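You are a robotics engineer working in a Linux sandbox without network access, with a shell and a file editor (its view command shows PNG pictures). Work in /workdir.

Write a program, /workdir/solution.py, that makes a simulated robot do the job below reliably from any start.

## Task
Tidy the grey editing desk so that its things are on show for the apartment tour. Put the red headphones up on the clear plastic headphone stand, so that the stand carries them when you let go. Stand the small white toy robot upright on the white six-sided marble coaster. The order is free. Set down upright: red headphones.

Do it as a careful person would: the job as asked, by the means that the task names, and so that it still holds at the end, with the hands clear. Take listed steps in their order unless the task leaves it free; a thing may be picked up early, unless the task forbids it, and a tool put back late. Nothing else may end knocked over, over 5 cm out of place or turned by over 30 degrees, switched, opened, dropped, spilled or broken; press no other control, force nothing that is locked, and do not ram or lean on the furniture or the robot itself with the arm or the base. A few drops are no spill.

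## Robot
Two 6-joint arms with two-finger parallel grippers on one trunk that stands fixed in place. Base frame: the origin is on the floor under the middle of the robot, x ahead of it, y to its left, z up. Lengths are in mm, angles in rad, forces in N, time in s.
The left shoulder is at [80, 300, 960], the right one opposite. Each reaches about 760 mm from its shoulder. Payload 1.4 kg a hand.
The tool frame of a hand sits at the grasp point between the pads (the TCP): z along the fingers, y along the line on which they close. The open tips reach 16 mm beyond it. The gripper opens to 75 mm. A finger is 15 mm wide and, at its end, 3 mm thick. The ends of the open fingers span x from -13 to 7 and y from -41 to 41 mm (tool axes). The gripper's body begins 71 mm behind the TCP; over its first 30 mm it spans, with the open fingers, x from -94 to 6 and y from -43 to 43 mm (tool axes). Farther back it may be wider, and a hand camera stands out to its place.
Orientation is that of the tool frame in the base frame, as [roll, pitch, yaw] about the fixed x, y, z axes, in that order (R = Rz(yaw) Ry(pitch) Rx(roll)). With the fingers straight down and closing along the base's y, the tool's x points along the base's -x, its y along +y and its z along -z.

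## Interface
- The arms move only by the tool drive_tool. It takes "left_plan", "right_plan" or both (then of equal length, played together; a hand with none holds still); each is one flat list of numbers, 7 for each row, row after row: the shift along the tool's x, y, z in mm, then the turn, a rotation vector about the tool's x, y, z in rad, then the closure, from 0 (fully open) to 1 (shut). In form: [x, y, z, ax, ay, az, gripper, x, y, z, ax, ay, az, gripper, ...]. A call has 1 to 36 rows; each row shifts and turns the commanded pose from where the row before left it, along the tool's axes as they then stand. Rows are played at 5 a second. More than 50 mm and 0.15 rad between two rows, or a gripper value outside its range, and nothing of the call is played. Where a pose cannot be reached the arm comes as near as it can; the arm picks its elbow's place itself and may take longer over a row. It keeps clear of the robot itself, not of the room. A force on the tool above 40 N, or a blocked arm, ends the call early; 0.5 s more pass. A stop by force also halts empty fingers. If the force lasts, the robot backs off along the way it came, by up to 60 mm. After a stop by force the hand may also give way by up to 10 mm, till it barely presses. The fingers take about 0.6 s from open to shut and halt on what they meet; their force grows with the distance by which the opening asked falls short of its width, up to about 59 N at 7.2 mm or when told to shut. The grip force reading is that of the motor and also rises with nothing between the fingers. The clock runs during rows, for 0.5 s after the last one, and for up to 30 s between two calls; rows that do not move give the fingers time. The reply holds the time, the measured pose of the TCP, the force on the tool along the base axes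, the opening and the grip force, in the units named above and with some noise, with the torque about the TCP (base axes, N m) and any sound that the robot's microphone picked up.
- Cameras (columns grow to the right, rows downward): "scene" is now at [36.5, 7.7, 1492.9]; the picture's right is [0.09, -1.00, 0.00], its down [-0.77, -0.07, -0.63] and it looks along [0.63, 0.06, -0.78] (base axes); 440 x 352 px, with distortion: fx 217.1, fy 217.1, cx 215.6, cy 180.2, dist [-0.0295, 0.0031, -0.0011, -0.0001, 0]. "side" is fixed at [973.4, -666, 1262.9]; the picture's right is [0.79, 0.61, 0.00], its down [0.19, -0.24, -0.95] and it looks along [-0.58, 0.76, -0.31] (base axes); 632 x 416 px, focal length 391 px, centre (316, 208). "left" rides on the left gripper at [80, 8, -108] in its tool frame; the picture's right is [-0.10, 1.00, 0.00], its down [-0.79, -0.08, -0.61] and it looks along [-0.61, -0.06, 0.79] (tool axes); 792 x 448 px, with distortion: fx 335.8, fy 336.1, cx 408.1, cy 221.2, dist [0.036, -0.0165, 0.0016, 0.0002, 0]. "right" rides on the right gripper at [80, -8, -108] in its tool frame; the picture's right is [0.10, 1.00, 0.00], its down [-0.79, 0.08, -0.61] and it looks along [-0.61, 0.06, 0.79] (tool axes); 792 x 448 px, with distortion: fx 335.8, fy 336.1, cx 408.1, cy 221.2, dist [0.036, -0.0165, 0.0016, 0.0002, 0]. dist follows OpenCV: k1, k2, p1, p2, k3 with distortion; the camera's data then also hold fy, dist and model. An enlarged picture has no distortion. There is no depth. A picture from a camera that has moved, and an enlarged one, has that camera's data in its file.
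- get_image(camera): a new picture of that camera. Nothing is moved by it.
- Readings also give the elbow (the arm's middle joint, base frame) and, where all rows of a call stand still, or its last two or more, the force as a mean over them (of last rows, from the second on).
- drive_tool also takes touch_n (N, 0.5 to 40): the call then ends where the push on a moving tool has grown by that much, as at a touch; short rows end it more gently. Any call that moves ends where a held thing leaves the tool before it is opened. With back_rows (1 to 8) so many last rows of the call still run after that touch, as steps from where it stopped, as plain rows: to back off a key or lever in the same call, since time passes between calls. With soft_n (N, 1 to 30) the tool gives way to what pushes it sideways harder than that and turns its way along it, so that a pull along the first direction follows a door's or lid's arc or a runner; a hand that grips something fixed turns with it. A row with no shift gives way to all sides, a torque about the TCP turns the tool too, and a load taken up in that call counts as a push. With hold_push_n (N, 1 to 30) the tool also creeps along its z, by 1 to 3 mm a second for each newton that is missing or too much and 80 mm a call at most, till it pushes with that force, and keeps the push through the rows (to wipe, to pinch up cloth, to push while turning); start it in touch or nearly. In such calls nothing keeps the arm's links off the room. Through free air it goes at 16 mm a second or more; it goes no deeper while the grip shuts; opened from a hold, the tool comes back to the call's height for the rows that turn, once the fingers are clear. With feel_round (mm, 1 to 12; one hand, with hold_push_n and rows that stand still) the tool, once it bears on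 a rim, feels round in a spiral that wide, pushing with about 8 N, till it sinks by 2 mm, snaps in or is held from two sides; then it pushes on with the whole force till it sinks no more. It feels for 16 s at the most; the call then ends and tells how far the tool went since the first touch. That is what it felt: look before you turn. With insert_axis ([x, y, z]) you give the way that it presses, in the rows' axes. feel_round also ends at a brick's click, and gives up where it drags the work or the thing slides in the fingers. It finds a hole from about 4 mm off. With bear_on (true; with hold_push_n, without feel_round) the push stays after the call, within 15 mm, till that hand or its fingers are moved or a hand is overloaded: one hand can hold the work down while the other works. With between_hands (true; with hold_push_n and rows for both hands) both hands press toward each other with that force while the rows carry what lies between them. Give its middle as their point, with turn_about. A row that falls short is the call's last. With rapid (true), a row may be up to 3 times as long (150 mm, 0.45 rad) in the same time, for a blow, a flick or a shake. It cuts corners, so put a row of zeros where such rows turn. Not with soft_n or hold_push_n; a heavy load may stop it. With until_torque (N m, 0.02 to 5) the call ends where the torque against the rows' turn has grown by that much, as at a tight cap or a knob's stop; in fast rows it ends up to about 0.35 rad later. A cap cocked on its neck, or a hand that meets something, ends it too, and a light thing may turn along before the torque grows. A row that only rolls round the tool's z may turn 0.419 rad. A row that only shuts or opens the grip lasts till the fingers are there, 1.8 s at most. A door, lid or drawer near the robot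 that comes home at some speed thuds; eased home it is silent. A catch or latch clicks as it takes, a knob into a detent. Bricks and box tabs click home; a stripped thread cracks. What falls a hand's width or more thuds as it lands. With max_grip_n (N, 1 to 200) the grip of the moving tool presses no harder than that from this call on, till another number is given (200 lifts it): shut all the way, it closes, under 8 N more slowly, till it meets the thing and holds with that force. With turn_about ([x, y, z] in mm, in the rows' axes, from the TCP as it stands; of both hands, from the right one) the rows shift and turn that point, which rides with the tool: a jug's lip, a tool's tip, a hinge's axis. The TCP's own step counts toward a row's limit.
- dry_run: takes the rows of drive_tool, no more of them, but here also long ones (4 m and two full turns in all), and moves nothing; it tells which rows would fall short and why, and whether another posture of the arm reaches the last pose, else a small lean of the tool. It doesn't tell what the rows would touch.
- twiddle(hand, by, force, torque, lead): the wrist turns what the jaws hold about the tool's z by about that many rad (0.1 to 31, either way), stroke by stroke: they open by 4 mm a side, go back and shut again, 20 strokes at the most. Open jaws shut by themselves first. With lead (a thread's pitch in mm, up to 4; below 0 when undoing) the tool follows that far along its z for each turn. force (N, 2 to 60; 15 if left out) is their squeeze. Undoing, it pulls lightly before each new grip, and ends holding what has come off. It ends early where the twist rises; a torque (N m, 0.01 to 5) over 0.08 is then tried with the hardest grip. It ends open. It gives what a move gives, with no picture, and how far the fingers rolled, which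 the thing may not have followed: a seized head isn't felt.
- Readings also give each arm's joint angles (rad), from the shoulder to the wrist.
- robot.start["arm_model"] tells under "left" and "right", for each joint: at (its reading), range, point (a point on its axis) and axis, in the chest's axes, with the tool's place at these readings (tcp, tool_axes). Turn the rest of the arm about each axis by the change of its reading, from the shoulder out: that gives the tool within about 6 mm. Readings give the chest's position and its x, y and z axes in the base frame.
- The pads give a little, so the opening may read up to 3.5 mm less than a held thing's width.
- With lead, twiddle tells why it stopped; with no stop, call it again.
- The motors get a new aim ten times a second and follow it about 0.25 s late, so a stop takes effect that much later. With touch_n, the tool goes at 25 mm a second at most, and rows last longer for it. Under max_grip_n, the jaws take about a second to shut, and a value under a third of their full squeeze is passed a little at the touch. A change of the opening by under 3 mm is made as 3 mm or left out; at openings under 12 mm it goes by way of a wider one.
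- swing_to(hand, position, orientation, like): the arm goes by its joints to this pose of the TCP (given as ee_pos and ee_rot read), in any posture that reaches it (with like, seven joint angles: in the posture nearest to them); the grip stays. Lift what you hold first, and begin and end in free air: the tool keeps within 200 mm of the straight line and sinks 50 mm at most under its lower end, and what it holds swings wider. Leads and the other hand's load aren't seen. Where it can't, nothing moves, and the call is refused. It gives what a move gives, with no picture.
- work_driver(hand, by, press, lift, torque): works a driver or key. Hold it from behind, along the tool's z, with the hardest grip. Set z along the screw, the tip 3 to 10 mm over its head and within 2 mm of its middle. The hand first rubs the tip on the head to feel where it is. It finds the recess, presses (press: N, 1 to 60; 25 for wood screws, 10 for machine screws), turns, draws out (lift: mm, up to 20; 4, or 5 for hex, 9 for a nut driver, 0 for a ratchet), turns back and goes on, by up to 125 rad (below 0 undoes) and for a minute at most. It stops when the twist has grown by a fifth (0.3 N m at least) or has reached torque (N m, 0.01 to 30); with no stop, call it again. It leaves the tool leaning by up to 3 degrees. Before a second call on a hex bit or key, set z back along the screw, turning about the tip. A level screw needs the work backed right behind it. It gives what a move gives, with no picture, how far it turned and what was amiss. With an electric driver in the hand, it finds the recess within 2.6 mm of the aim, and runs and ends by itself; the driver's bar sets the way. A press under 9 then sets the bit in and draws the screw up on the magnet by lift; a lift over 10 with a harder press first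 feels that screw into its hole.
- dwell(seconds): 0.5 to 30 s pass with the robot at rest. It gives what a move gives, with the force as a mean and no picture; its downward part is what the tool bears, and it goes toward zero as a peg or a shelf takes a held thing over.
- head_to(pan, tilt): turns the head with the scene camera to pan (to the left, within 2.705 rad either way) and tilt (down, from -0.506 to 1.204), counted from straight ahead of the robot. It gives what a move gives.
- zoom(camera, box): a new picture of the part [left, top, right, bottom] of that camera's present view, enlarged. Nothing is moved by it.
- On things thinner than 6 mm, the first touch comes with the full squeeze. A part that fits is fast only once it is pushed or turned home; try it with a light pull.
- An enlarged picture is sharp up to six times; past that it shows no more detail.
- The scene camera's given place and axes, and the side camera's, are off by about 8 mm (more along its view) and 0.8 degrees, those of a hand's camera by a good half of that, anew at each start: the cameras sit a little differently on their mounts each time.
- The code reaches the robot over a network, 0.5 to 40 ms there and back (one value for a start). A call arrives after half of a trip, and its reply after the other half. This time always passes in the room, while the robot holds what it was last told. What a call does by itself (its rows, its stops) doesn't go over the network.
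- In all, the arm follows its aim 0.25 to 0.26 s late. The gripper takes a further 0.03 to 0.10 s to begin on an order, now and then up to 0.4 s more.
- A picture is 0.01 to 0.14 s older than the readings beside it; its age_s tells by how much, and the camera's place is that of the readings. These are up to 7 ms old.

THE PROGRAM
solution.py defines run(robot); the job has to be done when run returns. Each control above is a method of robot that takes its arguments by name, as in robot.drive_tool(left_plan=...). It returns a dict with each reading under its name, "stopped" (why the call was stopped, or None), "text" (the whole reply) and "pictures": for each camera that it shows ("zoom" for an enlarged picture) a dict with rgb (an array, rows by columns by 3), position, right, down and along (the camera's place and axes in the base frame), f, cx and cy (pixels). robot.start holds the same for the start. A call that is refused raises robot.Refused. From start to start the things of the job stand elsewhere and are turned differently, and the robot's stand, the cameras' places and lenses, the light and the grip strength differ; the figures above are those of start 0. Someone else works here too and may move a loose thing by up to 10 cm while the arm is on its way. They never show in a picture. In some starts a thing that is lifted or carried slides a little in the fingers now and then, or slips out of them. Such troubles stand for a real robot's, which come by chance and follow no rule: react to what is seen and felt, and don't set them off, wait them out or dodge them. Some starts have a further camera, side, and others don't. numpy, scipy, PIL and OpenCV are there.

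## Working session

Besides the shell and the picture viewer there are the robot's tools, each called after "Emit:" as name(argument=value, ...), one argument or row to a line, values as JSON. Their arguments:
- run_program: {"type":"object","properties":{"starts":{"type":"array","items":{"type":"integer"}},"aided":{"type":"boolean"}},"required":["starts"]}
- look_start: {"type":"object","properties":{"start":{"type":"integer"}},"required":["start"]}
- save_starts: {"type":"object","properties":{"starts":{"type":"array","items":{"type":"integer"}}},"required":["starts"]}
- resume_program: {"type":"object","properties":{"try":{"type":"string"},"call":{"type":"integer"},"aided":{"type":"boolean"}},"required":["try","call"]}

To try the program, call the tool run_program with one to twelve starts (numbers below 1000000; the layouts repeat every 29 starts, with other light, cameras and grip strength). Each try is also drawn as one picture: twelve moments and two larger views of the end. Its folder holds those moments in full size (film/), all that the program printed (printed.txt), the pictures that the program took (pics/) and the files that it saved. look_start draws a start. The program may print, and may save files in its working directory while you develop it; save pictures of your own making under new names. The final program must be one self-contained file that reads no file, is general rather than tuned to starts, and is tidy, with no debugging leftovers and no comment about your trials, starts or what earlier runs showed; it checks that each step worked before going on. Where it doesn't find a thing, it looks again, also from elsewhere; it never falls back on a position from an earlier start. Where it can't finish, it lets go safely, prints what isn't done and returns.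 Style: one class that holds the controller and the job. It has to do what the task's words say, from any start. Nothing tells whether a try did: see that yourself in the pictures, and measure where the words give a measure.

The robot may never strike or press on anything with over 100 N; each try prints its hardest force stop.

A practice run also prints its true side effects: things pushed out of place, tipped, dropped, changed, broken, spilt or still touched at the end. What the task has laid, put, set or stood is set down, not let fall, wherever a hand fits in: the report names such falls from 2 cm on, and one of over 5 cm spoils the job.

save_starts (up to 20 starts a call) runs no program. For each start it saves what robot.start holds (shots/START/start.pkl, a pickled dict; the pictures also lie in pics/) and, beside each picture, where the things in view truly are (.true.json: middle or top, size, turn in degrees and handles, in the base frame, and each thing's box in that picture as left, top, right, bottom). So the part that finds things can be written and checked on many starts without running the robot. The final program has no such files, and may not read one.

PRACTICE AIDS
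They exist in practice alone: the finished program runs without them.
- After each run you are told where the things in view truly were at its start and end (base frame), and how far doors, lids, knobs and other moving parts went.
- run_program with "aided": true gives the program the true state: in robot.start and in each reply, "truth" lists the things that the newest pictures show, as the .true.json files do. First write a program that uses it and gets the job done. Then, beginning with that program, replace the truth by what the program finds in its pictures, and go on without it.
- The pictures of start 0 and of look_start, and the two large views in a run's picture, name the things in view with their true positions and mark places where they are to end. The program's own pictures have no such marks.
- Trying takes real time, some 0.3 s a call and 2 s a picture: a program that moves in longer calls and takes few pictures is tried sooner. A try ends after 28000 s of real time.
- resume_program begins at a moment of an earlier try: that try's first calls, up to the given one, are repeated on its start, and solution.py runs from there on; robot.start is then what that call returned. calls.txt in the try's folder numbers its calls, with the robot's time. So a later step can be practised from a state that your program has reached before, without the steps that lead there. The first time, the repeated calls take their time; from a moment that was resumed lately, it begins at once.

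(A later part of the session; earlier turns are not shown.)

View /workdir/v/cover.png

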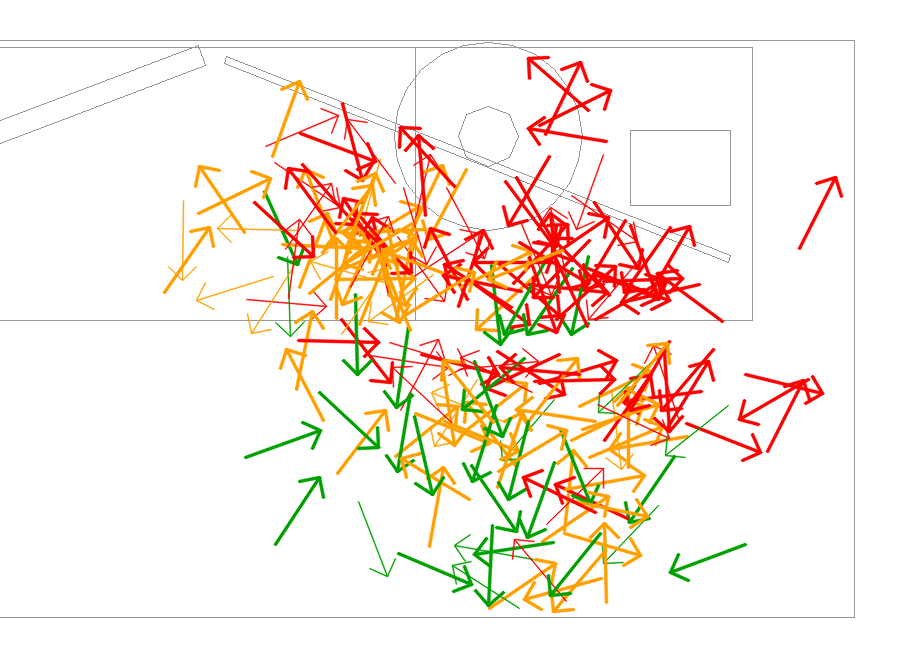

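Emit:
run_program(
  starts=[201,202,203,204,205,206,207,208,209,210,211,212],
)

```text
start 201: the program ran to its end; ended at 666 s after 551 calls; force stops 0; side effects: toy robot tipped; toy robot was dropped, not set down; toy robot was let fall 6 cm into its place; picture: runs/015_start201/film.png
truly, at the start (base frame, mm): red headphones middle [425.0, 28.0, 794.0], turned 45.0 degrees; headphone stand middle [802.0, -187.0, 880.0], turned -146.0 degrees; toy robot middle [674.0, 172.0, 917.0], turned -93.0 degrees; marble coaster middle [574.0, -153.0, 765.0], turned -19.0 degrees; wide video plug middle [273.0, 416.0, 764.0], turned -148.0 degrees; left monitor middle [356.0, 580.0, 935.0], turned -26.0 degrees; memory stick middle [208.0, 530.0, 864.0], turned -41.0 degrees; left monitor screen middle [347.0, 563.0, 1080.0], turned to -0.0 degrees (shut -2.0, open 18.0); right desk drawer middle [560.0, -45.0, 683.0], slid to 0.0 (shut 0.0, open 180.0); right monitor middle [744.0, 192.0, 935.0], turned -66.0 degrees; right monitor screen middle [726.0, 186.0, 1080.0], turned to -0.0 degrees (shut -2.0, open 18.0); left white drawer middle [192.0, 637.0, 792.0], slid to 0.0 (shut 0.0, open 180.0); right white drawer middle [759.0, 70.0, 792.0], slid to 0.0 (shut 0.0, open 180.0)
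truly, at the end (base frame, mm): red headphones middle [447.0, 44.0, 794.0], turned -110.0 degrees; headphone stand middle [804.0, -186.0, 880.0], turned -147.0 degrees; toy robot middle [699.0, 71.0, 879.0], turned -129.0 degrees; marble coaster middle [574.0, -153.0, 765.0], turned -19.0 degrees; wide video plug middle [273.0, 416.0, 764.0], turned -148.0 degrees; video cable middle [390.0, 434.0, 763.0]; left monitor screen middle [347.0, 563.0, 1080.0], turned to -0.0 degrees (shut -2.0, open 18.0); power adapter middle [472.0, 348.0, 771.0], turned 125.0 degrees; left monitor power button middle [562.0, 442.0, 936.0], slid to -0.0 (shut 0.0, open 2.0); memory stick middle [208.0, 530.0, 864.0], turned -41.0 degrees; left monitor middle [356.0, 580.0, 935.0], turned -26.0 degrees; charging cable middle [580.0, 306.0, 763.0]; left white drawer middle [192.0, 637.0, 792.0], slid to 0.0 (shut 0.0, open 180.0); printer print button middle [769.0, -416.0, 777.0], slid to -0.0 (shut 0.0, open 2.0); right desk drawer middle [560.0, -45.0, 683.0], slid to 0.0 (shut 0.0, open 180.0); printer power button middle [794.0, -391.0, 777.0], slid to -0.0 (shut 0.0, open 2.0)
truly, parts that move: left monitor screen turns from -2 (shut) to 18 (open) degrees: -0 at the start, -0 to -0 on the way, -0 at the end; right desk drawer slides from 0 (shut) to 180 (open) mm: 0 at the start, 0 to 0 on the way, 0 at the end; right monitor screen turns from -2 (shut) to 18 (open) degrees: -0 at the start, -0.1 to -0 on the way, -0.1 at the end; left white drawer slides from 0 (shut) to 180 (open) mm: 0 at the start, 0 to 0 on the way, 0 at the end; right white drawer slides from 0 (shut) to 180 (open) mm: 0 at the start, 0 to 0 on the way, 0 at the end; left monitor power button slides from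 0 (shut) to 2 (open) mm: -0 at the start, -0 to -0 on the way, -0 at the end; right monitor power button slides from 0 (shut) to 2 (open) mm: -0 at the start, -0 to -0 on the way, -0 at the end; printer print button slides from 0 (shut) to 2 (open) mm: -0 at the start, -0 to -0 on the way, -0 at the end
Setback: the headphones don't line up with the stand.
Setback: the headphones don't line up with the stand.
Setback: the headphones don't line up with the stand.
Setback: the headphones don't line up with the stand.
Setback: the headphones did not come to rest where it should.
Setback: the hand does not get to the headphones.
Setback: the toy slipped out of the fingers.
Setback: no hand can take the toy to the coaster.
Setback: no hand can take the toy to the coaster.
Setback: no hand can take the toy to the coaster.
Setback: no hand can take the toy to the coaster.
Setback: no hand can take the toy to the coaster.
Setback: the headphones don't line up with the stand.
Setback: the headphones don't line up with the stand.
Setback: the right arm was stopped: stopped in row 2 (right hand): the arm was blocked; the commanded pose is now the measured one.
Setback: the headphones can't be made out in the hand.
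Setback: the headphones can't be made out in the hand.
Setback: the headphones is not where it was seen.
Setback: no hand can take the toy to the coaster.
Setback: no hand can take the toy to the coaster.
Setback: no hand can take the toy to the coaster.
Setback: no hand can take the toy to the coaster.
Setback: no hand can take the toy to the coaster.
Setback: no hand can take the toy to the coaster.
Setback: the headphones is not where it was seen.
Setback: the headphones is not where it was seen.
Setback: the headphones is not where it was seen.
Setback: the headphones is not where it was seen.
Setback: the right arm did not arrive.
Setback: the right arm did not arrive.
Setback: the right arm did not arrive.
Setback: the right arm did not arrive.
Setback: the right arm did not arrive.
Setback: the right arm did not arrive.
Setback: the right arm did not arrive.
Setback: the right arm did not arrive.
Setback: the right arm did not arrive.
Setback: the right arm did not arrive.
Not done: the headphones on the stand.
Not done: the toy on the coaster.
calls 551 cpu 214

start 202: the program ran to its end; ended at 92 s after 99 calls; force stops 0; side effects: none; picture: runs/015_start202/film.png
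truly, at the start (base frame, mm): red headphones middle [425.0, 28.0, 794.0], turned 45.0 degrees; headphone stand middle [804.0, -211.0, 880.0], turned -114.0 degrees; toy robot middle [674.0, 172.0, 917.0], turned -93.0 degrees; marble coaster middle [599.0, -141.0, 765.0], turned 51.0 degrees; wide video plug middle [273.0, 416.0, 764.0], turned -148.0 degrees; left monitor middle [356.0, 580.0, 935.0], turned -26.0 degrees; memory stick middle [208.0, 530.0, 864.0], turned -41.0 degrees; left monitor screen middle [347.0, 563.0, 1080.0], turned to -0.0 degrees (shut -2.0, open 18.0); right desk drawer middle [560.0, -45.0, 683.0], slid to 0.0 (shut 0.0, open 180.0); right monitor middle [744.0, 192.0, 935.0], turned -66.0 degrees; right monitor screen middle [726.0, 186.0, 1080.0], turned to -0.0 degrees (shut -2.0, open 18.0); left white drawer middle [192.0, 637.0, 792.0], slid to 0.0 (shut 0.0, open 180.0); card reader middle [192.0, 656.0, 868.0], turned -57.0 degrees; printer power button middle [794.0, -391.0, 777.0], slid to -0.0 (shut 0.0, open 2.0); right white drawer middle [759.0, 70.0, 792.0], slid to 0.0 (shut 0.0, open 180.0)
truly, at the end (base frame, mm): red headphones middle [795.0, -207.0, 904.0], turned 61.0 degrees; headphone stand middle [804.0, -211.0, 880.0], turned -114.0 degrees; toy robot middle [604.0, -134.0, 819.0], turned -131.0 degrees; marble coaster middle [599.0, -141.0, 765.0], turned 51.0 degrees; wide video plug middle [273.0, 416.0, 764.0], turned -148.0 degrees; left monitor screen middle [347.0, 563.0, 1080.0], turned to -0.0 degrees (shut -2.0, open 18.0); memory stick middle [208.0, 530.0, 864.0], turned -41.0 degrees; left monitor middle [356.0, 580.0, 935.0], turned -26.0 degrees; charging cable middle [580.0, 306.0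, 763.0]; card reader middle [192.0, 656.0, 868.0], turned -57.0 degrees; left white drawer middle [192.0, 637.0, 792.0], slid to 0.0 (shut 0.0, open 180.0); right monitor screen middle [726.0, 186.0, 1080.0], turned to -0.1 degrees (shut -2.0, open 18.0); right desk drawer middle [560.0, -45.0, 683.0], slid to 0.0 (shut 0.0, open 180.0); right monitor middle [744.0, 192.0, 935.0], turned -66.0 degrees
truly, parts that move: left monitor screen turns from -2 (shut) to 18 (open) degrees: -0 at the start, -0 to -0 on the way, -0 at the end; right desk drawer slides from 0 (shut) to 180 (open) mm: 0 at the start, 0 to 0 on the way, 0 at the end; right monitor screen turns from -2 (shut) to 18 (open) degrees: -0 at the start, -0.1 to -0 on the way, -0.1 at the end; left white drawer slides from 0 (shut) to 180 (open) mm: 0 at the start, 0 to 0 on the way, 0 at the end; printer power button slides from 0 (shut) to 2 (open) mm: -0 at the start, -0 to -0 on the way, -0 at the end; right white drawer slides from 0 (shut) to 180 (open) mm: 0 at the start, 0 to 0 on the way, 0 at the end; left monitor power button slides from 0 (shut) to 2 (open) mm: -0 at the start, -0 to -0 on the way, -0 at the end; right monitor power button slides from 0 (shut) to 2 (open) mm: -0 at the start, -0 to -0 on the way, -0 at the end
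Done: the headphones on the stand.
Done: the toy on the coaster.
calls 99 cpu 19

start 203: the program ran to its end; ended at 650 s after 320 calls; force stops 0; side effects: toy robot tipped; toy robot was dropped, not set down; toy robot was let fall 7 cm into its place; picture: runs/015_start203/film.png
truly, at the start (base frame, mm): red headphones middle [425.0, 28.0, 794.0], turned 45.0 degrees; headphone stand middle [634.0, -265.0, 880.0], turned -151.0 degrees; toy robot middle [674.0, 172.0, 917.0], turned -93.0 degrees; marble coaster middle [695.0, -104.0, 765.0], turned 142.0 degrees; wide video plug middle [273.0, 416.0, 764.0], turned -148.0 degrees; left monitor middle [356.0, 580.0, 935.0], turned -26.0 degrees; memory stick middle [208.0, 530.0, 864.0], turned -41.0 degrees; left monitor screen middle [347.0, 563.0, 1080.0], turned to -0.0 degrees (shut -2.0, open 18.0); right desk drawer middle [560.0, -45.0, 683.0], slid to 0.0 (shut 0.0, open 180.0); right monitor middle [744.0, 192.0, 935.0], turned -66.0 degrees; left desk drawer middle [104.0, 411.0, 683.0], slid to 0.0 (shut 0.0, open 300.0); right monitor screen middle [726.0, 186.0, 1080.0], turned to -0.0 degrees (shut -2.0, open 18.0); left white drawer middle [192.0, 637.0, 792.0], slid to 0.0 (shut 0.0, open 180.0); card reader middle [192.0, 656.0, 868.0], turned -57.0 degrees; plug adapter middle [122.0, 631.0, 863.0], turned -20.0 degrees; right white drawer middle [759.0, 70.0, 792.0], slid to 0.0 (shut 0.0, open 180.0)
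truly, at the end (base frame, mm): red headphones middle [635.0, -265.0, 904.0], turned 93.0 degrees; headphone stand middle [634.0, -265.0, 880.0], turned -151.0 degrees; toy robot middle [701.0, 31.0, 887.0], turned -142.0 degrees; marble coaster middle [695.0, -104.0, 765.0], turned 142.0 degrees; wide video plug middle [273.0, 416.0, 764.0], turned -148.0 degrees; left monitor screen middle [347.0, 563.0, 1080.0], turned to -0.0 degrees (shut -2.0, open 18.0); memory stick middle [208.0, 530.0, 864.0], turned -41.0 degrees; left monitor middle [356.0, 580.0, 935.0], turned -26.0 degrees; charging cable middle [580.0, 306.0, 763.0]; left white drawer middle [192.0, 637.0, 792.0], slid to 0.0 (shut 0.0, open 180.0); right monitor screen middle [726.0, 186.0, 1080.0], turned to -0.1 degrees (shut -2.0, open 18.0); right desk drawer middle [560.0, -45.0, 683.0], slid to 0.0 (shut 0.0, open 180.0); right monitor middle [744.0, 192.0, 935.0], turned -66.0 degrees
truly, parts that move: left monitor screen turns from -2 (shut) to 18 (open) degrees: -0 at the start, -0 to -0 on the way, -0 at the end; right desk drawer slides from 0 (shut) to 180 (open) mm: 0 at the start, 0 to 0 on the way, 0 at the end; left desk drawer slides from 0 (shut) to 300 (open) mm: 0 at the start, 0 to 0 on the way, 0 at the end; right monitor screen turns from -2 (shut) to 18 (open) degrees: -0 at the start, -0.1 to -0 on the way, -0.1 at the end; left white drawer slides from 0 (shut) to 180 (open) mm: 0 at the start, 0 to 0 on the way, 0 at the end; right white drawer slides from 0 (shut) to 180 (open) mm: 0 at the start, 0 to 0 on the way, 0 at the end; left monitor power button slides from 0 (shut) to 2 (open) mm: -0 at the start, -0 to -0 on the way, -0 at the end; right monitor power button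 slides from 0 (shut) to 2 (open) mm: -0 at the start, -0 to -0 on the way, -0 at the end
Setback: the toy slipped out of the fingers.
Setback: the right arm finds no free way.
Setback: the right arm finds no free way.
Setback: the right arm finds no free way.
Setback: the right arm finds no free way.
Setback: the right arm finds no free way.
Setback: the right arm finds no free way.
Setback: the right arm finds no free way.
Setback: the right arm finds no free way.
Setback: the right arm finds no free way.
Setback: the right arm finds no free way.
Setback: the right arm finds no free way.
Setback: the right arm finds no free way.
Setback: the right arm finds no free way.
Setback: the right arm finds no free way.
Setback: the right arm finds no free way.
Setback: the right arm finds no free way.
Setback: the right arm finds no free way.
Setback: the right arm finds no free way.
Setback: the right arm finds no free way.
Setback: the right arm finds no free way.
Done: the headphones on the stand.
Not done: the toy on the coaster.
calls 320 cpu 592

start 204: the program ran to its end; ended at 92 s after 100 calls; force stops 0; side effects: none; picture: runs/015_start204/film.png
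truly, at the start (base frame, mm): red headphones middle [460.0, 63.0, 794.0], turned 45.0 degrees; headphone stand middle [660.0, -215.0, 880.0], turned -68.0 degrees; toy robot middle [709.0, 207.0, 917.0], turned -93.0 degrees; marble coaster middle [566.0, -80.0, 765.0], turned 61.0 degrees; wide video plug middle [308.0, 451.0, 764.0], turned -148.0 degrees; memory stick middle [244.0, 565.0, 864.0], turned -41.0 degrees; left monitor middle [392.0, 615.0, 935.0], turned -26.0 degrees; left monitor screen middle [383.0, 599.0, 1080.0], turned to -0.0 degrees (shut -2.0, open 18.0); left desk drawer middle [139.0, 447.0, 683.0], slid to 0.0 (shut 0.0, open 300.0); right monitor middle [779.0, 228.0, 935.0], turned -66.0 degrees; right desk drawer middle [595.0, -9.0, 683.0], slid to 0.0 (shut 0.0, open 180.0); left white drawer middle [228.0, 672.0, 792.0], slid to 0.0 (shut 0.0, open 180.0); right monitor screen middle [762.0, 221.0, 1080.0], turned to -0.0 degrees (shut -2.0, open 18.0); card reader middle [228.0, 692.0, 868.0], turned -57.0 degrees; printer print button middle [805.0, -380.0, 777.0], slid to -0.0 (shut 0.0, open 2.0); printer power button middle [829.0, -356.0, 777.0], slid to -0.0 (shut 0.0, open 2.0)
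truly, at the end (base frame, mm): red headphones middle [664.0, -217.0, 906.0], turned 86.0 degrees; headphone stand middle [660.0, -215.0, 880.0], turned -68.0 degrees; toy robot middle [565.0, -74.0, 819.0], turned -131.0 degrees; marble coaster middle [566.0, -80.0, 765.0], turned 61.0 degrees; wide video plug middle [308.0, 451.0, 764.0], turned -148.0 degrees; video cable middle [426.0, 469.0, 763.0]; memory stick middle [244.0, 565.0, 864.0], turned -41.0 degrees; left monitor screen middle [383.0, 599.0, 1080.0], turned to -0.0 degrees (shut -2.0, open 18.0); left monitor middle [392.0, 615.0, 935.0], turned -26.0 degrees; charging cable middle [616.0, 341.0, 763.0]; left desk drawer middle [139.0, 447.0, 683.0], slid to 0.0 (shut 0.0, open 300.0); card reader middle [228.0, 692.0, 868.0], turned -57.0 degrees; left white drawer middle [228.0, 672.0, 792.0], slid to 0.0 (shut 0.0, open 180.0)
truly, parts that move: left monitor screen turns from -2 (shut) to 18 (open) degrees: -0 at the start, -0 to -0 on the way, -0 at the end; left desk drawer slides from 0 (shut) to 300 (open) mm: 0 at the start, 0 to 0 on the way, 0 at the end; right desk drawer slides from 0 (shut) to 180 (open) mm: 0 at the start, 0 to 0 on the way, 0 at the end; left white drawer slides from 0 (shut) to 180 (open) mm: 0 at the start, 0 to 0 on the way, 0 at the end; right monitor screen turns from -2 (shut) to 18 (open) degrees: -0 at the start, -0.1 to -0 on the way, -0.1 at the end; printer print button slides from 0 (shut) to 2 (open) mm: -0 at the start, -0 to -0 on the way, -0 at the end; printer power button slides from 0 (shut) to 2 (open) mm: -0 at the start, -0 to -0 on the way, -0 at the end; left monitor power button slides from 0 (shut) to 2 (open) mm: -0 at the start, -0 to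 -0 on the way, -0 at the end
Done: the headphones on the stand.
Done: the toy on the coaster.
calls 100 cpu 18

start 205: the program ran to its end; ended at 96 s after 101 calls; force stops 0; side effects: none; picture: runs/015_start205/film.png
truly, at the start (base frame, mm): red headphones middle [425.0, 28.0, 794.0], turned 45.0 degrees; headphone stand middle [751.0, -223.0, 880.0], turned -1.0 degrees; toy robot middle [674.0, 172.0, 917.0], turned -93.0 degrees; marble coaster middle [648.0, -78.0, 765.0], turned 26.0 degrees; power adapter middle [472.0, 348.0, 771.0], turned 125.0 degrees; video cable middle [390.0, 434.0, 763.0]; wide video plug middle [343.0, 432.0, 764.0], turned 144.0 degrees; wide video plug middle [273.0, 416.0, 764.0], turned -148.0 degrees; left monitor power button middle [562.0, 442.0, 936.0], slid to -0.0 (shut 0.0, open 2.0); charging cable middle [580.0, 306.0, 763.0]; left monitor middle [356.0, 580.0, 935.0], turned -26.0 degrees; memory stick middle [208.0, 530.0, 864.0], turned -41.0 degrees; left monitor screen middle [347.0, 563.0, 1080.0], turned to -0.0 degrees (shut -2.0, open 18.0); right desk drawer middle [560.0, -45.0, 683.0], slid to 0.0 (shut 0.0, open 180.0); right monitor middle [744.0, 192.0, 935.0], turned -66.0 degrees; left desk drawer middle [104.0, 411.0, 683.0], slid to 0.0 (shut 0.0, open 300.0)
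truly, at the end (base frame, mm): red headphones middle [754.0, -223.0, 904.0], turned 83.0 degrees; headphone stand middle [751.0, -223.0, 880.0], turned -1.0 degrees; toy robot middle [652.0, -77.0, 819.0], turned -122.0 degrees; marble coaster middle [648.0, -78.0, 765.0], turned 26.0 degrees; wide video plug middle [273.0, 416.0, 764.0], turned -148.0 degrees; wide video plug middle [343.0, 432.0, 764.0], turned 144.0 degrees; left monitor screen middle [347.0, 563.0, 1080.0], turned to -0.0 degrees (shut -2.0, open 18.0); video cable middle [390.0, 434.0, 763.0]; power adapter middle [472.0, 348.0, 771.0], turned 125.0 degrees; memory stick middle [208.0, 530.0, 864.0], turned -41.0 degrees; left monitor middle [356.0, 580.0, 935.0], turned -26.0 degrees; charging cable middle [580.0, 306.0, 763.0]; card reader middle [192.0, 656.0, 868.0], turned -57.0 degrees; left desk drawer middle [104.0, 411.0, 683.0], slid to 0.0 (shut 0.0, open 300.0); left white drawer middle [192.0, 637.0, 792.0], slid to 0.0 (shut 0.0, open 180.0); right monitor screen middle [726.0, 186.0, 1080.0], turned to -0.1 degrees (shut -2.0, open 18.0)
truly, parts that move: left monitor power button slides from 0 (shut) to 2 (open) mm: -0 at the start, -0 to -0 on the way, -0 at the end; left monitor screen turns from -2 (shut) to 18 (open) degrees: -0 at the start, -0 to -0 on the way, -0 at the end; right desk drawer slides from 0 (shut) to 180 (open) mm: 0 at the start, 0 to 0 on the way, 0 at the end; left desk drawer slides from 0 (shut) to 300 (open) mm: 0 at the start, 0 to 0 on the way, 0 at the end; left white drawer slides from 0 (shut) to 180 (open) mm: 0 at the start, 0 to 0 on the way, 0 at the end; right white drawer slides from 0 (shut) to 180 (open) mm: 0 at the start, 0 to 0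 on the way, 0 at the end; right monitor power button slides from 0 (shut) to 2 (open) mm: -0 at the start, -0 to -0 on the way, -0 at the end; printer print button slides from 0 (shut) to 2 (open) mm: -0 at the start, -0 to -0 on the way, -0 at the end
Done: the headphones on the stand.
Done: the toy on the coaster.
calls 101 cpu 17

start 206: the program ran to its end; ended at 93 s after 99 calls; force stops 0; side effects: none; picture: runs/015_start206/film.png
truly, at the start (base frame, mm): red headphones middle [460.0, -7.0, 794.0], turned 45.0 degrees; headphone stand middle [793.0, -255.0, 880.0], turned 108.0 degrees; toy robot middle [709.0, 136.0, 917.0], turned -93.0 degrees; marble coaster middle [599.0, -214.0, 765.0], turned 138.0 degrees; wide video plug middle [308.0, 380.0, 764.0], turned -148.0 degrees; left monitor middle [392.0, 544.0, 935.0], turned -26.0 degrees; memory stick middle [244.0, 495.0, 864.0], turned -41.0 degrees; charging cable middle [616.0, 270.0, 763.0]; left monitor screen middle [383.0, 528.0, 1080.0], turned to -0.0 degrees (shut -2.0, open 18.0); left desk drawer middle [139.0, 376.0, 683.0], slid to 0.0 (shut 0.0, open 300.0); left white drawer middle [228.0, 601.0, 792.0], slid to 0.0 (shut 0.0, open 180.0); right desk drawer middle [595.0, -80.0, 683.0], slid to 0.0 (shut 0.0, open 180.0); card reader middle [228.0, 621.0, 868.0], turned -57.0 degrees; right monitor middle [779.0, 157.0, 935.0], turned -66.0 degrees; right monitor screen middle [762.0, 150.0, 1080.0], turned to -0.0 degrees (shut -2.0, open 18.0)
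truly, at the end (base frame, mm): red headphones middle [793.0, -254.0, 904.0], turned 74.0 degrees; headphone stand middle [793.0, -255.0, 880.0], turned 108.0 degrees; toy robot middle [607.0, -216.0, 819.0], turned -132.0 degrees; marble coaster middle [599.0, -214.0, 765.0], turned 138.0 degrees; wide video plug middle [308.0, 380.0, 764.0], turned -148.0 degrees; memory stick middle [244.0, 495.0, 864.0], turned -41.0 degrees; left monitor screen middle [383.0, 528.0, 1080.0], turned to -0.0 degrees (shut -2.0, open 18.0); left monitor middle [392.0, 544.0, 935.0], turned -26.0 degrees; card reader middle [228.0, 621.0, 868.0], turned -57.0 degrees; left white drawer middle [228.0, 601.0, 792.0], slid to 0.0 (shut 0.0, open 180.0); left desk drawer middle [139.0, 376.0, 683.0], slid to 0.0 (shut 0.0, open 300.0); charging cable middle [616.0, 270.0, 763.0]; right desk drawer middle [595.0, -80.0, 683.0], slid to 0.0 (shut 0.0, open 180.0)
truly, parts that move: left monitor screen turns from -2 (shut) to 18 (open) degrees: -0 at the start, -0 to -0 on the way, -0 at the end; left desk drawer slides from 0 (shut) to 300 (open) mm: 0 at the start, 0 to 0 on the way, 0 at the end; left white drawer slides from 0 (shut) to 180 (open) mm: 0 at the start, 0 to 0 on the way, 0 at the end; right desk drawer slides from 0 (shut) to 180 (open) mm: 0 at the start, 0 to 0 on the way, 0 at the end; right monitor screen turns from -2 (shut) to 18 (open) degrees: -0 at the start, -0.1 to -0 on the way, -0.1 at the end; left monitor power button slides from 0 (shut) to 2 (open) mm: -0 at the start, -0 to -0 on the way, -0 at the end; right white drawer slides from 0 (shut) to 180 (open) mm: 0 at the start, 0 to 0 on the way, 0 at the end; right monitor power button slides from 0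 (shut) to 2 (open) mm: -0 at the start, -0 to -0 on the way, -0 at the end
Done: the headphones on the stand.
Done: the toy on the coaster.
calls 99 cpu 18

start 207: the program ran to its end; ended at 95 s after 103 calls; force stops 0; side effects: none; picture: runs/015_start207/film.png
truly, at the start (base frame, mm): red headphones middle [460.0, 63.0, 794.0], turned 45.0 degrees; headphone stand middle [676.0, -272.0, 880.0], turned 105.0 degrees; toy robot middle [709.0, 207.0, 917.0], turned -93.0 degrees; marble coaster middle [655.0, -56.0, 765.0], turned -74.0 degrees; video cable middle [426.0, 469.0, 763.0]; wide video plug middle [308.0, 451.0, 764.0], turned -148.0 degrees; left monitor middle [392.0, 615.0, 935.0], turned -26.0 degrees; left monitor screen middle [383.0, 599.0, 1080.0], turned to -0.0 degrees (shut -2.0, open 18.0); left desk drawer middle [139.0, 447.0, 683.0], slid to 0.0 (shut 0.0, open 300.0); right monitor middle [779.0, 228.0, 935.0], turned -66.0 degrees; right desk drawer middle [595.0, -9.0, 683.0], slid to 0.0 (shut 0.0, open 180.0); left white drawer middle [228.0, 672.0, 792.0], slid to 0.0 (shut 0.0, open 180.0); right monitor screen middle [762.0, 221.0, 1080.0], turned to -0.0 degrees (shut -2.0, open 18.0)
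truly, at the end (base frame, mm): red headphones middle [673.0, -271.0, 904.0], turned 72.0 degrees; headphone stand middle [676.0, -272.0, 880.0], turned 105.0 degrees; toy robot middle [657.0, -61.0, 819.0], turned -118.0 degrees; marble coaster middle [655.0, -56.0, 765.0], turned -74.0 degrees; wide video plug middle [308.0, 451.0, 764.0], turned -148.0 degrees; video cable middle [426.0, 469.0, 763.0]; left monitor screen middle [383.0, 599.0, 1080.0], turned to -0.0 degrees (shut -2.0, open 18.0); left monitor middle [392.0, 615.0, 935.0], turned -26.0 degrees; charging cable middle [616.0, 341.0, 763.0]; left desk drawer middle [139.0, 447.0, 683.0], slid to 0.0 (shut 0.0, open 300.0); left white drawer middle [228.0, 672.0, 792.0], slid to 0.0 (shut 0.0, open 180.0)
truly, parts that move: left monitor screen turns from -2 (shut) to 18 (open) degrees: -0 at the start, -0 to -0 on the way, -0 at the end; left desk drawer slides from 0 (shut) to 300 (open) mm: 0 at the start, 0 to 0 on the way, 0 at the end; right desk drawer slides from 0 (shut) to 180 (open) mm: 0 at the start, 0 to 0 on the way, 0 at the end; left white drawer slides from 0 (shut) to 180 (open) mm: 0 at the start, 0 to 0 on the way, 0 at the end; right monitor screen turns from -2 (shut) to 18 (open) degrees: -0 at the start, -0.1 to -0 on the way, -0.1 at the end; left monitor power button slides from 0 (shut) to 2 (open) mm: -0 at the start, -0 to -0 on the way, -0 at the end; right white drawer slides from 0 (shut) to 180 (open) mm: 0 at the start, 0 to 0 on the way, 0 at the end; right monitor power button slides from 0 (shut) to 2 (open) mm: -0 at the start, -0 to -0 on the way, -0 at the end
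Done: the headphones on the stand.
Done: the toy on the coaster.
calls 103 cpu 17

start 208: the program ran to its end; ended at 102 s after 104 calls; force stops 0; side effects: none; picture: runs/015_start208/film.png
truly, at the start (base frame, mm): red headphones middle [495.0, 28.0, 794.0], turned 45.0 degrees; headphone stand middle [792.0, -249.0, 880.0], turned 131.0 degrees; toy robot middle [745.0, 172.0, 917.0], turned -93.0 degrees; marble coaster middle [622.0, -130.0, 765.0], turned 119.0 degrees; wide video plug middle [344.0, 416.0, 764.0], turned -148.0 degrees; video cable middle [461.0, 434.0, 763.0]; charging cable middle [651.0, 306.0, 763.0]; left monitor middle [427.0, 580.0, 935.0], turned -26.0 degrees; left desk drawer middle [175.0, 411.0, 683.0], slid to 0.0 (shut 0.0, open 300.0); left monitor screen middle [418.0, 563.0, 1080.0], turned to -0.0 degrees (shut -2.0, open 18.0); left white drawer middle [263.0, 637.0, 792.0], slid to 0.0 (shut 0.0, open 180.0); card reader middle [263.0, 656.0, 868.0], turned -57.0 degrees; plug adapter middle [193.0, 631.0, 863.0], turned -20.0 degrees; right desk drawer middle [631.0, -45.0, 683.0], slid to 0.0 (shut 0.0, open 180.0); right monitor middle [815.0, 192.0, 935.0], turned -66.0 degrees
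truly, at the end (base frame, mm): red headphones middle [792.0, -249.0, 905.0], turned 90.0 degrees; headphone stand middle [792.0, -249.0, 880.0], turned 131.0 degrees; toy robot middle [625.0, -134.0, 819.0], turned -131.0 degrees; marble coaster middle [622.0, -130.0, 765.0], turned 119.0 degrees; wide video plug middle [344.0, 416.0, 764.0], turned -148.0 degrees; memory stick middle [279.0, 530.0, 864.0], turned -41.0 degrees; left monitor screen middle [418.0, 563.0, 1080.0], turned to -0.0 degrees (shut -2.0, open 18.0); left monitor middle [427.0, 580.0, 935.0], turned -26.0 degrees; left desk drawer middle [175.0, 411.0, 683.0], slid to 0.0 (shut 0.0, open 300.0); card reader middle [263.0, 656.0, 868.0], turned -57.0 degrees; plug adapter middle [193.0, 631.0, 863.0], turned -20.0 degrees; left white drawer middle [263.0, 637.0, 792.0], slid to 0.0 (shut 0.0, open 180.0); charging cable middle [651.0, 306.0, 763.0]
truly, parts that move: left desk drawer slides from 0 (shut) to 300 (open) mm: 0 at the start, 0 to 0 on the way, 0 at the end; left monitor screen turns from -2 (shut) to 18 (open) degrees: -0 at the start, -0 to -0 on the way, -0 at the end; left white drawer slides from 0 (shut) to 180 (open) mm: 0 at the start, 0 to 0 on the way, 0 at the end; right desk drawer slides from 0 (shut) to 180 (open) mm: 0 at the start, 0 to 0 on the way, 0 at the end; left monitor power button slides from 0 (shut) to 2 (open) mm: -0 at the start, -0 to -0 on the way, -0 at the end; right white drawer slides from 0 (shut) to 180 (open) mm: 0 at the start, 0 to 0 on the way, 0 at the end; right monitor power button slides from 0 (shut) to 2 (open) mm: -0 at the start, -0 to -0 on the way, -0 at the end; printer print button slides from 0 (shut) to 2 (open) mm: -0 at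 the start, -0 to -0 on the way, -0 at the end
Done: the headphones on the stand.
Done: the toy on the coaster.
calls 104 cpu 25

start 209: the program ran to its end; ended at 103 s after 99 calls; force stops 0; side effects: none; picture: runs/015_start209/film.png
truly, at the start (base frame, mm): red headphones middle [425.0, 28.0, 794.0], turned 45.0 degrees; headphone stand middle [690.0, -279.0, 880.0], turned -18.0 degrees; toy robot middle [674.0, 172.0, 917.0], turned -93.0 degrees; marble coaster middle [643.0, -89.0, 765.0], turned 140.0 degrees; video cable middle [390.0, 434.0, 763.0]; wide video plug middle [273.0, 416.0, 764.0], turned -148.0 degrees; charging cable middle [580.0, 306.0, 763.0]; left monitor middle [356.0, 580.0, 935.0], turned -26.0 degrees; memory stick middle [208.0, 530.0, 864.0], turned -41.0 degrees; left monitor screen middle [347.0, 563.0, 1080.0], turned to -0.0 degrees (shut -2.0, open 18.0); right desk drawer middle [560.0, -45.0, 683.0], slid to 0.0 (shut 0.0, open 180.0); right monitor middle [744.0, 192.0, 935.0], turned -66.0 degrees; left desk drawer middle [104.0, 411.0, 683.0], slid to 0.0 (shut 0.0, open 300.0); right monitor screen middle [726.0, 186.0, 1080.0], turned to -0.0 degrees (shut -2.0, open 18.0); left white drawer middle [192.0, 637.0, 792.0], slid to 0.0 (shut 0.0, open 180.0); card reader middle [192.0, 656.0, 868.0], turned -57.0 degrees
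truly, at the end (base frame, mm): red headphones middle [691.0, -279.0, 904.0], turned 98.0 degrees; headphone stand middle [690.0, -279.0, 880.0], turned -18.0 degrees; toy robot middle [648.0, -88.0, 819.0], turned -119.0 degrees; marble coaster middle [643.0, -89.0, 765.0], turned 140.0 degrees; wide video plug middle [273.0, 416.0, 764.0], turned -148.0 degrees; video cable middle [390.0, 434.0, 763.0]; left monitor screen middle [347.0, 563.0, 1080.0], turned to -0.0 degrees (shut -2.0, open 18.0); memory stick middle [208.0, 530.0, 864.0], turned -41.0 degrees; left monitor middle [356.0, 580.0, 935.0], turned -26.0 degrees; charging cable middle [580.0, 306.0, 763.0]; card reader middle [192.0, 656.0, 868.0], turned -57.0 degrees; left desk drawer middle [104.0, 411.0, 683.0], slid to 0.0 (shut 0.0, open 300.0); left white drawer middle [192.0, 637.0, 792.0], slid to 0.0 (shut 0.0, open 180.0); right desk drawer middle [560.0, -45.0, 683.0], slid to 0.0 (shut 0.0, open 180.0); right monitor screen middle [726.0, 186.0, 1080.0], turned to -0.1 degrees (shut -2.0, open 18.0)
truly, parts that move: left monitor screen turns from -2 (shut) to 18 (open) degrees: -0 at the start, -0 to -0 on the way, -0 at the end; right desk drawer slides from 0 (shut) to 180 (open) mm: 0 at the start, 0 to 0 on the way, 0 at the end; left desk drawer slides from 0 (shut) to 300 (open) mm: 0 at the start, 0 to 0 on the way, 0 at the end; right monitor screen turns from -2 (shut) to 18 (open) degrees: -0 at the start, -0.1 to -0 on the way, -0.1 at the end; left white drawer slides from 0 (shut) to 180 (open) mm: 0 at the start, 0 to 0 on the way, 0 at the end; left monitor power button slides from 0 (shut) to 2 (open) mm: -0 at the start, -0 to -0 on the way, -0 at the end; right white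 drawer slides from 0 (shut) to 180 (open) mm: 0 at the start, 0 to 0 on the way, 0 at the end; right monitor power button slides from 0 (shut) to 2 (open) mm: -0 at the start, -0 to -0 on the way, -0 at the end
Done: the headphones on the stand.
Done: the toy on the coaster.
calls 99 cpu 31

start 210: the program ran to its end; ended at 98 s after 103 calls; force stops 0; side effects: none; picture: runs/015_start210/film.png
truly, at the start (base frame, mm): red headphones middle [425.0, 28.0, 794.0], turned 45.0 degrees; headphone stand middle [734.0, -180.0, 880.0], turned -131.0 degrees; toy robot middle [674.0, 172.0, 917.0], turned -93.0 degrees; marble coaster middle [571.0, -121.0, 765.0], turned -101.0 degrees; wide video plug middle [273.0, 416.0, 764.0], turned -148.0 degrees; left monitor middle [356.0, 580.0, 935.0], turned -26.0 degrees; memory stick middle [208.0, 530.0, 864.0], turned -41.0 degrees; left monitor screen middle [347.0, 563.0, 1080.0], turned to -0.0 degrees (shut -2.0, open 18.0); right desk drawer middle [560.0, -45.0, 683.0], slid to 0.0 (shut 0.0, open 180.0); right monitor middle [744.0, 192.0, 935.0], turned -66.0 degrees; left desk drawer middle [104.0, 411.0, 683.0], slid to 0.0 (shut 0.0, open 300.0); right monitor screen middle [726.0, 186.0, 1080.0], turned to -0.0 degrees (shut -2.0, open 18.0); left white drawer middle [192.0, 637.0, 792.0], slid to 0.0 (shut 0.0, open 180.0); card reader middle [192.0, 656.0, 868.0], turned -57.0 degrees; plug adapter middle [122.0, 631.0, 863.0], turned -20.0 degrees; right white drawer middle [759.0, 70.0, 792.0], slid to 0.0 (shut 0.0, open 180.0)
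truly, at the end (base frame, mm): red headphones middle [734.0, -178.0, 906.0], turned 96.0 degrees; headphone stand middle [734.0, -180.0, 880.0], turned -131.0 degrees; toy robot middle [583.0, -124.0, 819.0], turned -131.0 degrees; marble coaster middle [571.0, -121.0, 765.0], turned -100.0 degrees; wide video plug middle [273.0, 416.0, 764.0], turned -148.0 degrees; left monitor screen middle [347.0, 563.0, 1080.0], turned to -0.0 degrees (shut -2.0, open 18.0); memory stick middle [208.0, 530.0, 864.0], turned -41.0 degrees; left monitor middle [356.0, 580.0, 935.0], turned -26.0 degrees; charging cable middle [580.0, 306.0, 763.0]; card reader middle [192.0, 656.0, 868.0], turned -57.0 degrees; left white drawer middle [192.0, 637.0, 792.0], slid to 0.0 (shut 0.0, open 180.0); right monitor screen middle [726.0, 186.0, 1080.0], turned to -0.1 degrees (shut -2.0, open 18.0); right desk drawer middle [560.0, -45.0, 683.0], slid to 0.0 (shut 0.0, open 180.0)
truly, parts that move: left monitor screen turns from -2 (shut) to 18 (open) degrees: -0 at the start, -0 to -0 on the way, -0 at the end; right desk drawer slides from 0 (shut) to 180 (open) mm: 0 at the start, 0 to 0 on the way, 0 at the end; left desk drawer slides from 0 (shut) to 300 (open) mm: 0 at the start, 0 to 0 on the way, 0 at the end; right monitor screen turns from -2 (shut) to 18 (open) degrees: -0 at the start, -0.1 to -0 on the way, -0.1 at the end; left white drawer slides from 0 (shut) to 180 (open) mm: 0 at the start, 0 to 0 on the way, 0 at the end; right white drawer slides from 0 (shut) to 180 (open) mm: 0 at the start, 0 to 0 on the way, 0 at the end; left monitor power button slides from 0 (shut) to 2 (open) mm: -0 at the start, -0 to -0 on the way, -0 at the end; right monitor power button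 slides from 0 (shut) to 2 (open) mm: -0 at the start, -0 to -0 on the way, -0 at the end
Done: the headphones on the stand.
Done: the toy on the coaster.
calls 103 cpu 25

start 211: the program ran to its end; ended at 115 s after 114 calls; force stops 0; side effects: none; picture: runs/015_start211/film.png
truly, at the start (base frame, mm): red headphones middle [425.0, 28.0, 794.0], turned 45.0 degrees; headphone stand middle [643.0, -308.0, 880.0], turned -38.0 degrees; toy robot middle [674.0, 172.0, 917.0], turned -93.0 degrees; marble coaster middle [619.0, -76.0, 765.0], turned 152.0 degrees; wide video plug middle [273.0, 416.0, 764.0], turned -148.0 degrees; charging cable middle [580.0, 306.0, 763.0]; left monitor power button middle [562.0, 442.0, 936.0], slid to -0.0 (shut 0.0, open 2.0); left monitor middle [356.0, 580.0, 935.0], turned -26.0 degrees; memory stick middle [208.0, 530.0, 864.0], turned -41.0 degrees; left monitor screen middle [347.0, 563.0, 1080.0], turned to -0.0 degrees (shut -2.0, open 18.0); right desk drawer middle [560.0, -45.0, 683.0], slid to 0.0 (shut 0.0, open 180.0); right monitor middle [744.0, 192.0, 935.0], turned -66.0 degrees; right monitor screen middle [726.0, 186.0, 1080.0], turned to -0.0 degrees (shut -2.0, open 18.0); left white drawer middle [192.0, 637.0, 792.0], slid to 0.0 (shut 0.0, open 180.0); printer power button middle [794.0, -391.0, 777.0], slid to -0.0 (shut 0.0, open 2.0); right white drawer middle [759.0, 70.0, 792.0], slid to 0.0 (shut 0.0, open 180.0)
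truly, at the end (base frame, mm): red headphones middle [651.0, -309.0, 904.0], turned 89.0 degrees; headphone stand middle [643.0, -308.0, 880.0], turned -38.0 degrees; toy robot middle [619.0, -78.0, 819.0], turned -120.0 degrees; marble coaster middle [619.0, -76.0, 765.0], turned 152.0 degrees; wide video plug middle [273.0, 416.0, 764.0], turned -148.0 degrees; left monitor screen middle [347.0, 563.0, 1080.0], turned to -0.0 degrees (shut -2.0, open 18.0); memory stick middle [208.0, 530.0, 864.0], turned -41.0 degrees; left monitor middle [356.0, 580.0, 935.0], turned -26.0 degrees; charging cable middle [580.0, 306.0, 763.0]; left white drawer middle [192.0, 637.0, 792.0], slid to 0.0 (shut 0.0, open 180.0); right monitor screen middle [726.0, 186.0, 1080.0], turned to -0.1 degrees (shut -2.0, open 18.0); right desk drawer middle [560.0, -45.0, 683.0], slid to 0.0 (shut 0.0, open 180.0)
truly, parts that move: left monitor power button slides from 0 (shut) to 2 (open) mm: -0 at the start, -0 to -0 on the way, -0 at the end; left monitor screen turns from -2 (shut) to 18 (open) degrees: -0 at the start, -0 to -0 on the way, -0 at the end; right desk drawer slides from 0 (shut) to 180 (open) mm: 0 at the start, 0 to 0 on the way, 0 at the end; right monitor screen turns from -2 (shut) to 18 (open) degrees: -0 at the start, -0.1 to -0 on the way, -0.1 at the end; left white drawer slides from 0 (shut) to 180 (open) mm: 0 at the start, 0 to 0 on the way, 0 at the end; printer power button slides from 0 (shut) to 2 (open) mm: -0 at the start, -0 to -0 on the way, -0 at the end; right white drawer slides from 0 (shut) to 180 (open) mm: 0 at the start, 0 to 0 on the way, 0 at the end; right monitor power button slides from 0 (shut) to 2 (open) mm: -0 at the start, -0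 to -0 on the way, -0 at the end
Setback: the right arm was stopped: stopped in row 6 (right hand): the arm was blocked (hand on something outside); the commanded pose is now the measured one.
Setback: the right arm was stopped: stopped in row 4 (right hand): the arm was blocked; the commanded pose is now the measured one.
Setback: the right arm was stopped: stopped in row 4 (right hand): the arm was blocked; the commanded pose is now the measured one.
Setback: the right arm was stopped: stopped in row 4 (right hand): the arm was blocked; the commanded pose is now the measured one.
Setback: the right arm was stopped: stopped in row 4 (right hand): the arm was blocked; the commanded pose is now the measured one.
Setback: the right arm was stopped: stopped in row 5 (right hand): the arm was blocked (hand on something outside); the commanded pose is now the measured one.
Setback: the right arm was stopped: stopped in row 5 (right hand): the arm was blocked (forearm on something outside); the commanded pose is now the measured one.
Done: the headphones on the stand.
Done: the toy on the coaster.
calls 114 cpu 26

start 212: the program ran to its end; ended at 87 s after 96 calls; force stops 0; side effects: none; picture: runs/015_start212/film.png
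truly, at the start (base frame, mm): red headphones middle [425.0, 28.0, 794.0], turned 45.0 degrees; headphone stand middle [721.0, -250.0, 880.0], turned 62.0 degrees; toy robot middle [674.0, 172.0, 917.0], turned -93.0 degrees; marble coaster middle [584.0, -122.0, 765.0], turned 136.0 degrees; wide video plug middle [273.0, 416.0, 764.0], turned -148.0 degrees; left monitor power button middle [562.0, 442.0, 936.0], slid to -0.0 (shut 0.0, open 2.0); left monitor middle [356.0, 580.0, 935.0], turned -26.0 degrees; left monitor screen middle [347.0, 563.0, 1080.0], turned to -0.0 degrees (shut -2.0, open 18.0); right desk drawer middle [560.0, -45.0, 683.0], slid to 0.0 (shut 0.0, open 180.0); right monitor middle [744.0, 192.0, 935.0], turned -66.0 degrees; right monitor screen middle [726.0, 186.0, 1080.0], turned to -0.0 degrees (shut -2.0, open 18.0); left white drawer middle [192.0, 637.0, 792.0], slid to 0.0 (shut 0.0, open 180.0); right white drawer middle [759.0, 70.0, 792.0], slid to 0.0 (shut 0.0, open 180.0)
truly, at the end (base frame, mm): red headphones middle [722.0, -252.0, 905.0], turned 85.0 degrees; headphone stand middle [721.0, -250.0, 880.0], turned 62.0 degrees; toy robot middle [585.0, -123.0, 819.0], turned -128.0 degrees; marble coaster middle [584.0, -122.0, 765.0], turned 136.0 degrees; wide video plug middle [273.0, 416.0, 764.0], turned -148.0 degrees; video cable middle [390.0, 434.0, 763.0]; left monitor screen middle [347.0, 563.0, 1080.0], turned to -0.0 degrees (shut -2.0, open 18.0); memory stick middle [208.0, 530.0, 864.0], turned -41.0 degrees; left monitor middle [356.0, 580.0, 935.0], turned -26.0 degrees; charging cable middle [580.0, 306.0, 763.0]; left white drawer middle [192.0, 637.0, 792.0], slid to 0.0 (shut 0.0, open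 180.0); right monitor screen middle [726.0, 186.0, 1080.0], turned to -0.1 degrees (shut -2.0, open 18.0); right desk drawer middle [560.0, -45.0, 683.0], slid to 0.0 (shut 0.0, open 180.0)
truly, parts that move: left monitor power button slides from 0 (shut) to 2 (open) mm: -0 at the start, -0 to -0 on the way, -0 at the end; left monitor screen turns from -2 (shut) to 18 (open) degrees: -0 at the start, -0 to -0 on the way, -0 at the end; right desk drawer slides from 0 (shut) to 180 (open) mm: 0 at the start, 0 to 0 on the way, 0 at the end; right monitor screen turns from -2 (shut) to 18 (open) degrees: -0 at the start, -0.1 to -0 on the way, -0.1 at the end; left white drawer slides from 0 (shut) to 180 (open) mm: 0 at the start, 0 to 0 on the way, 0 at the end; right white drawer slides from 0 (shut) to 180 (open) mm: 0 at the start, 0 to 0 on the way, 0 at the end; right monitor power button slides from 0 (shut) to 2 (open) mm: -0 at the start, -0 to -0 on the way, -0 at the end; printer print button slides from 0 (shut) to 2 (open) mm: -0 at the start, -0 to -0 on the way, -0 at the end
Done: the headphones on the stand.
Done: the toy on the coaster.
calls 96 cpu 18
```

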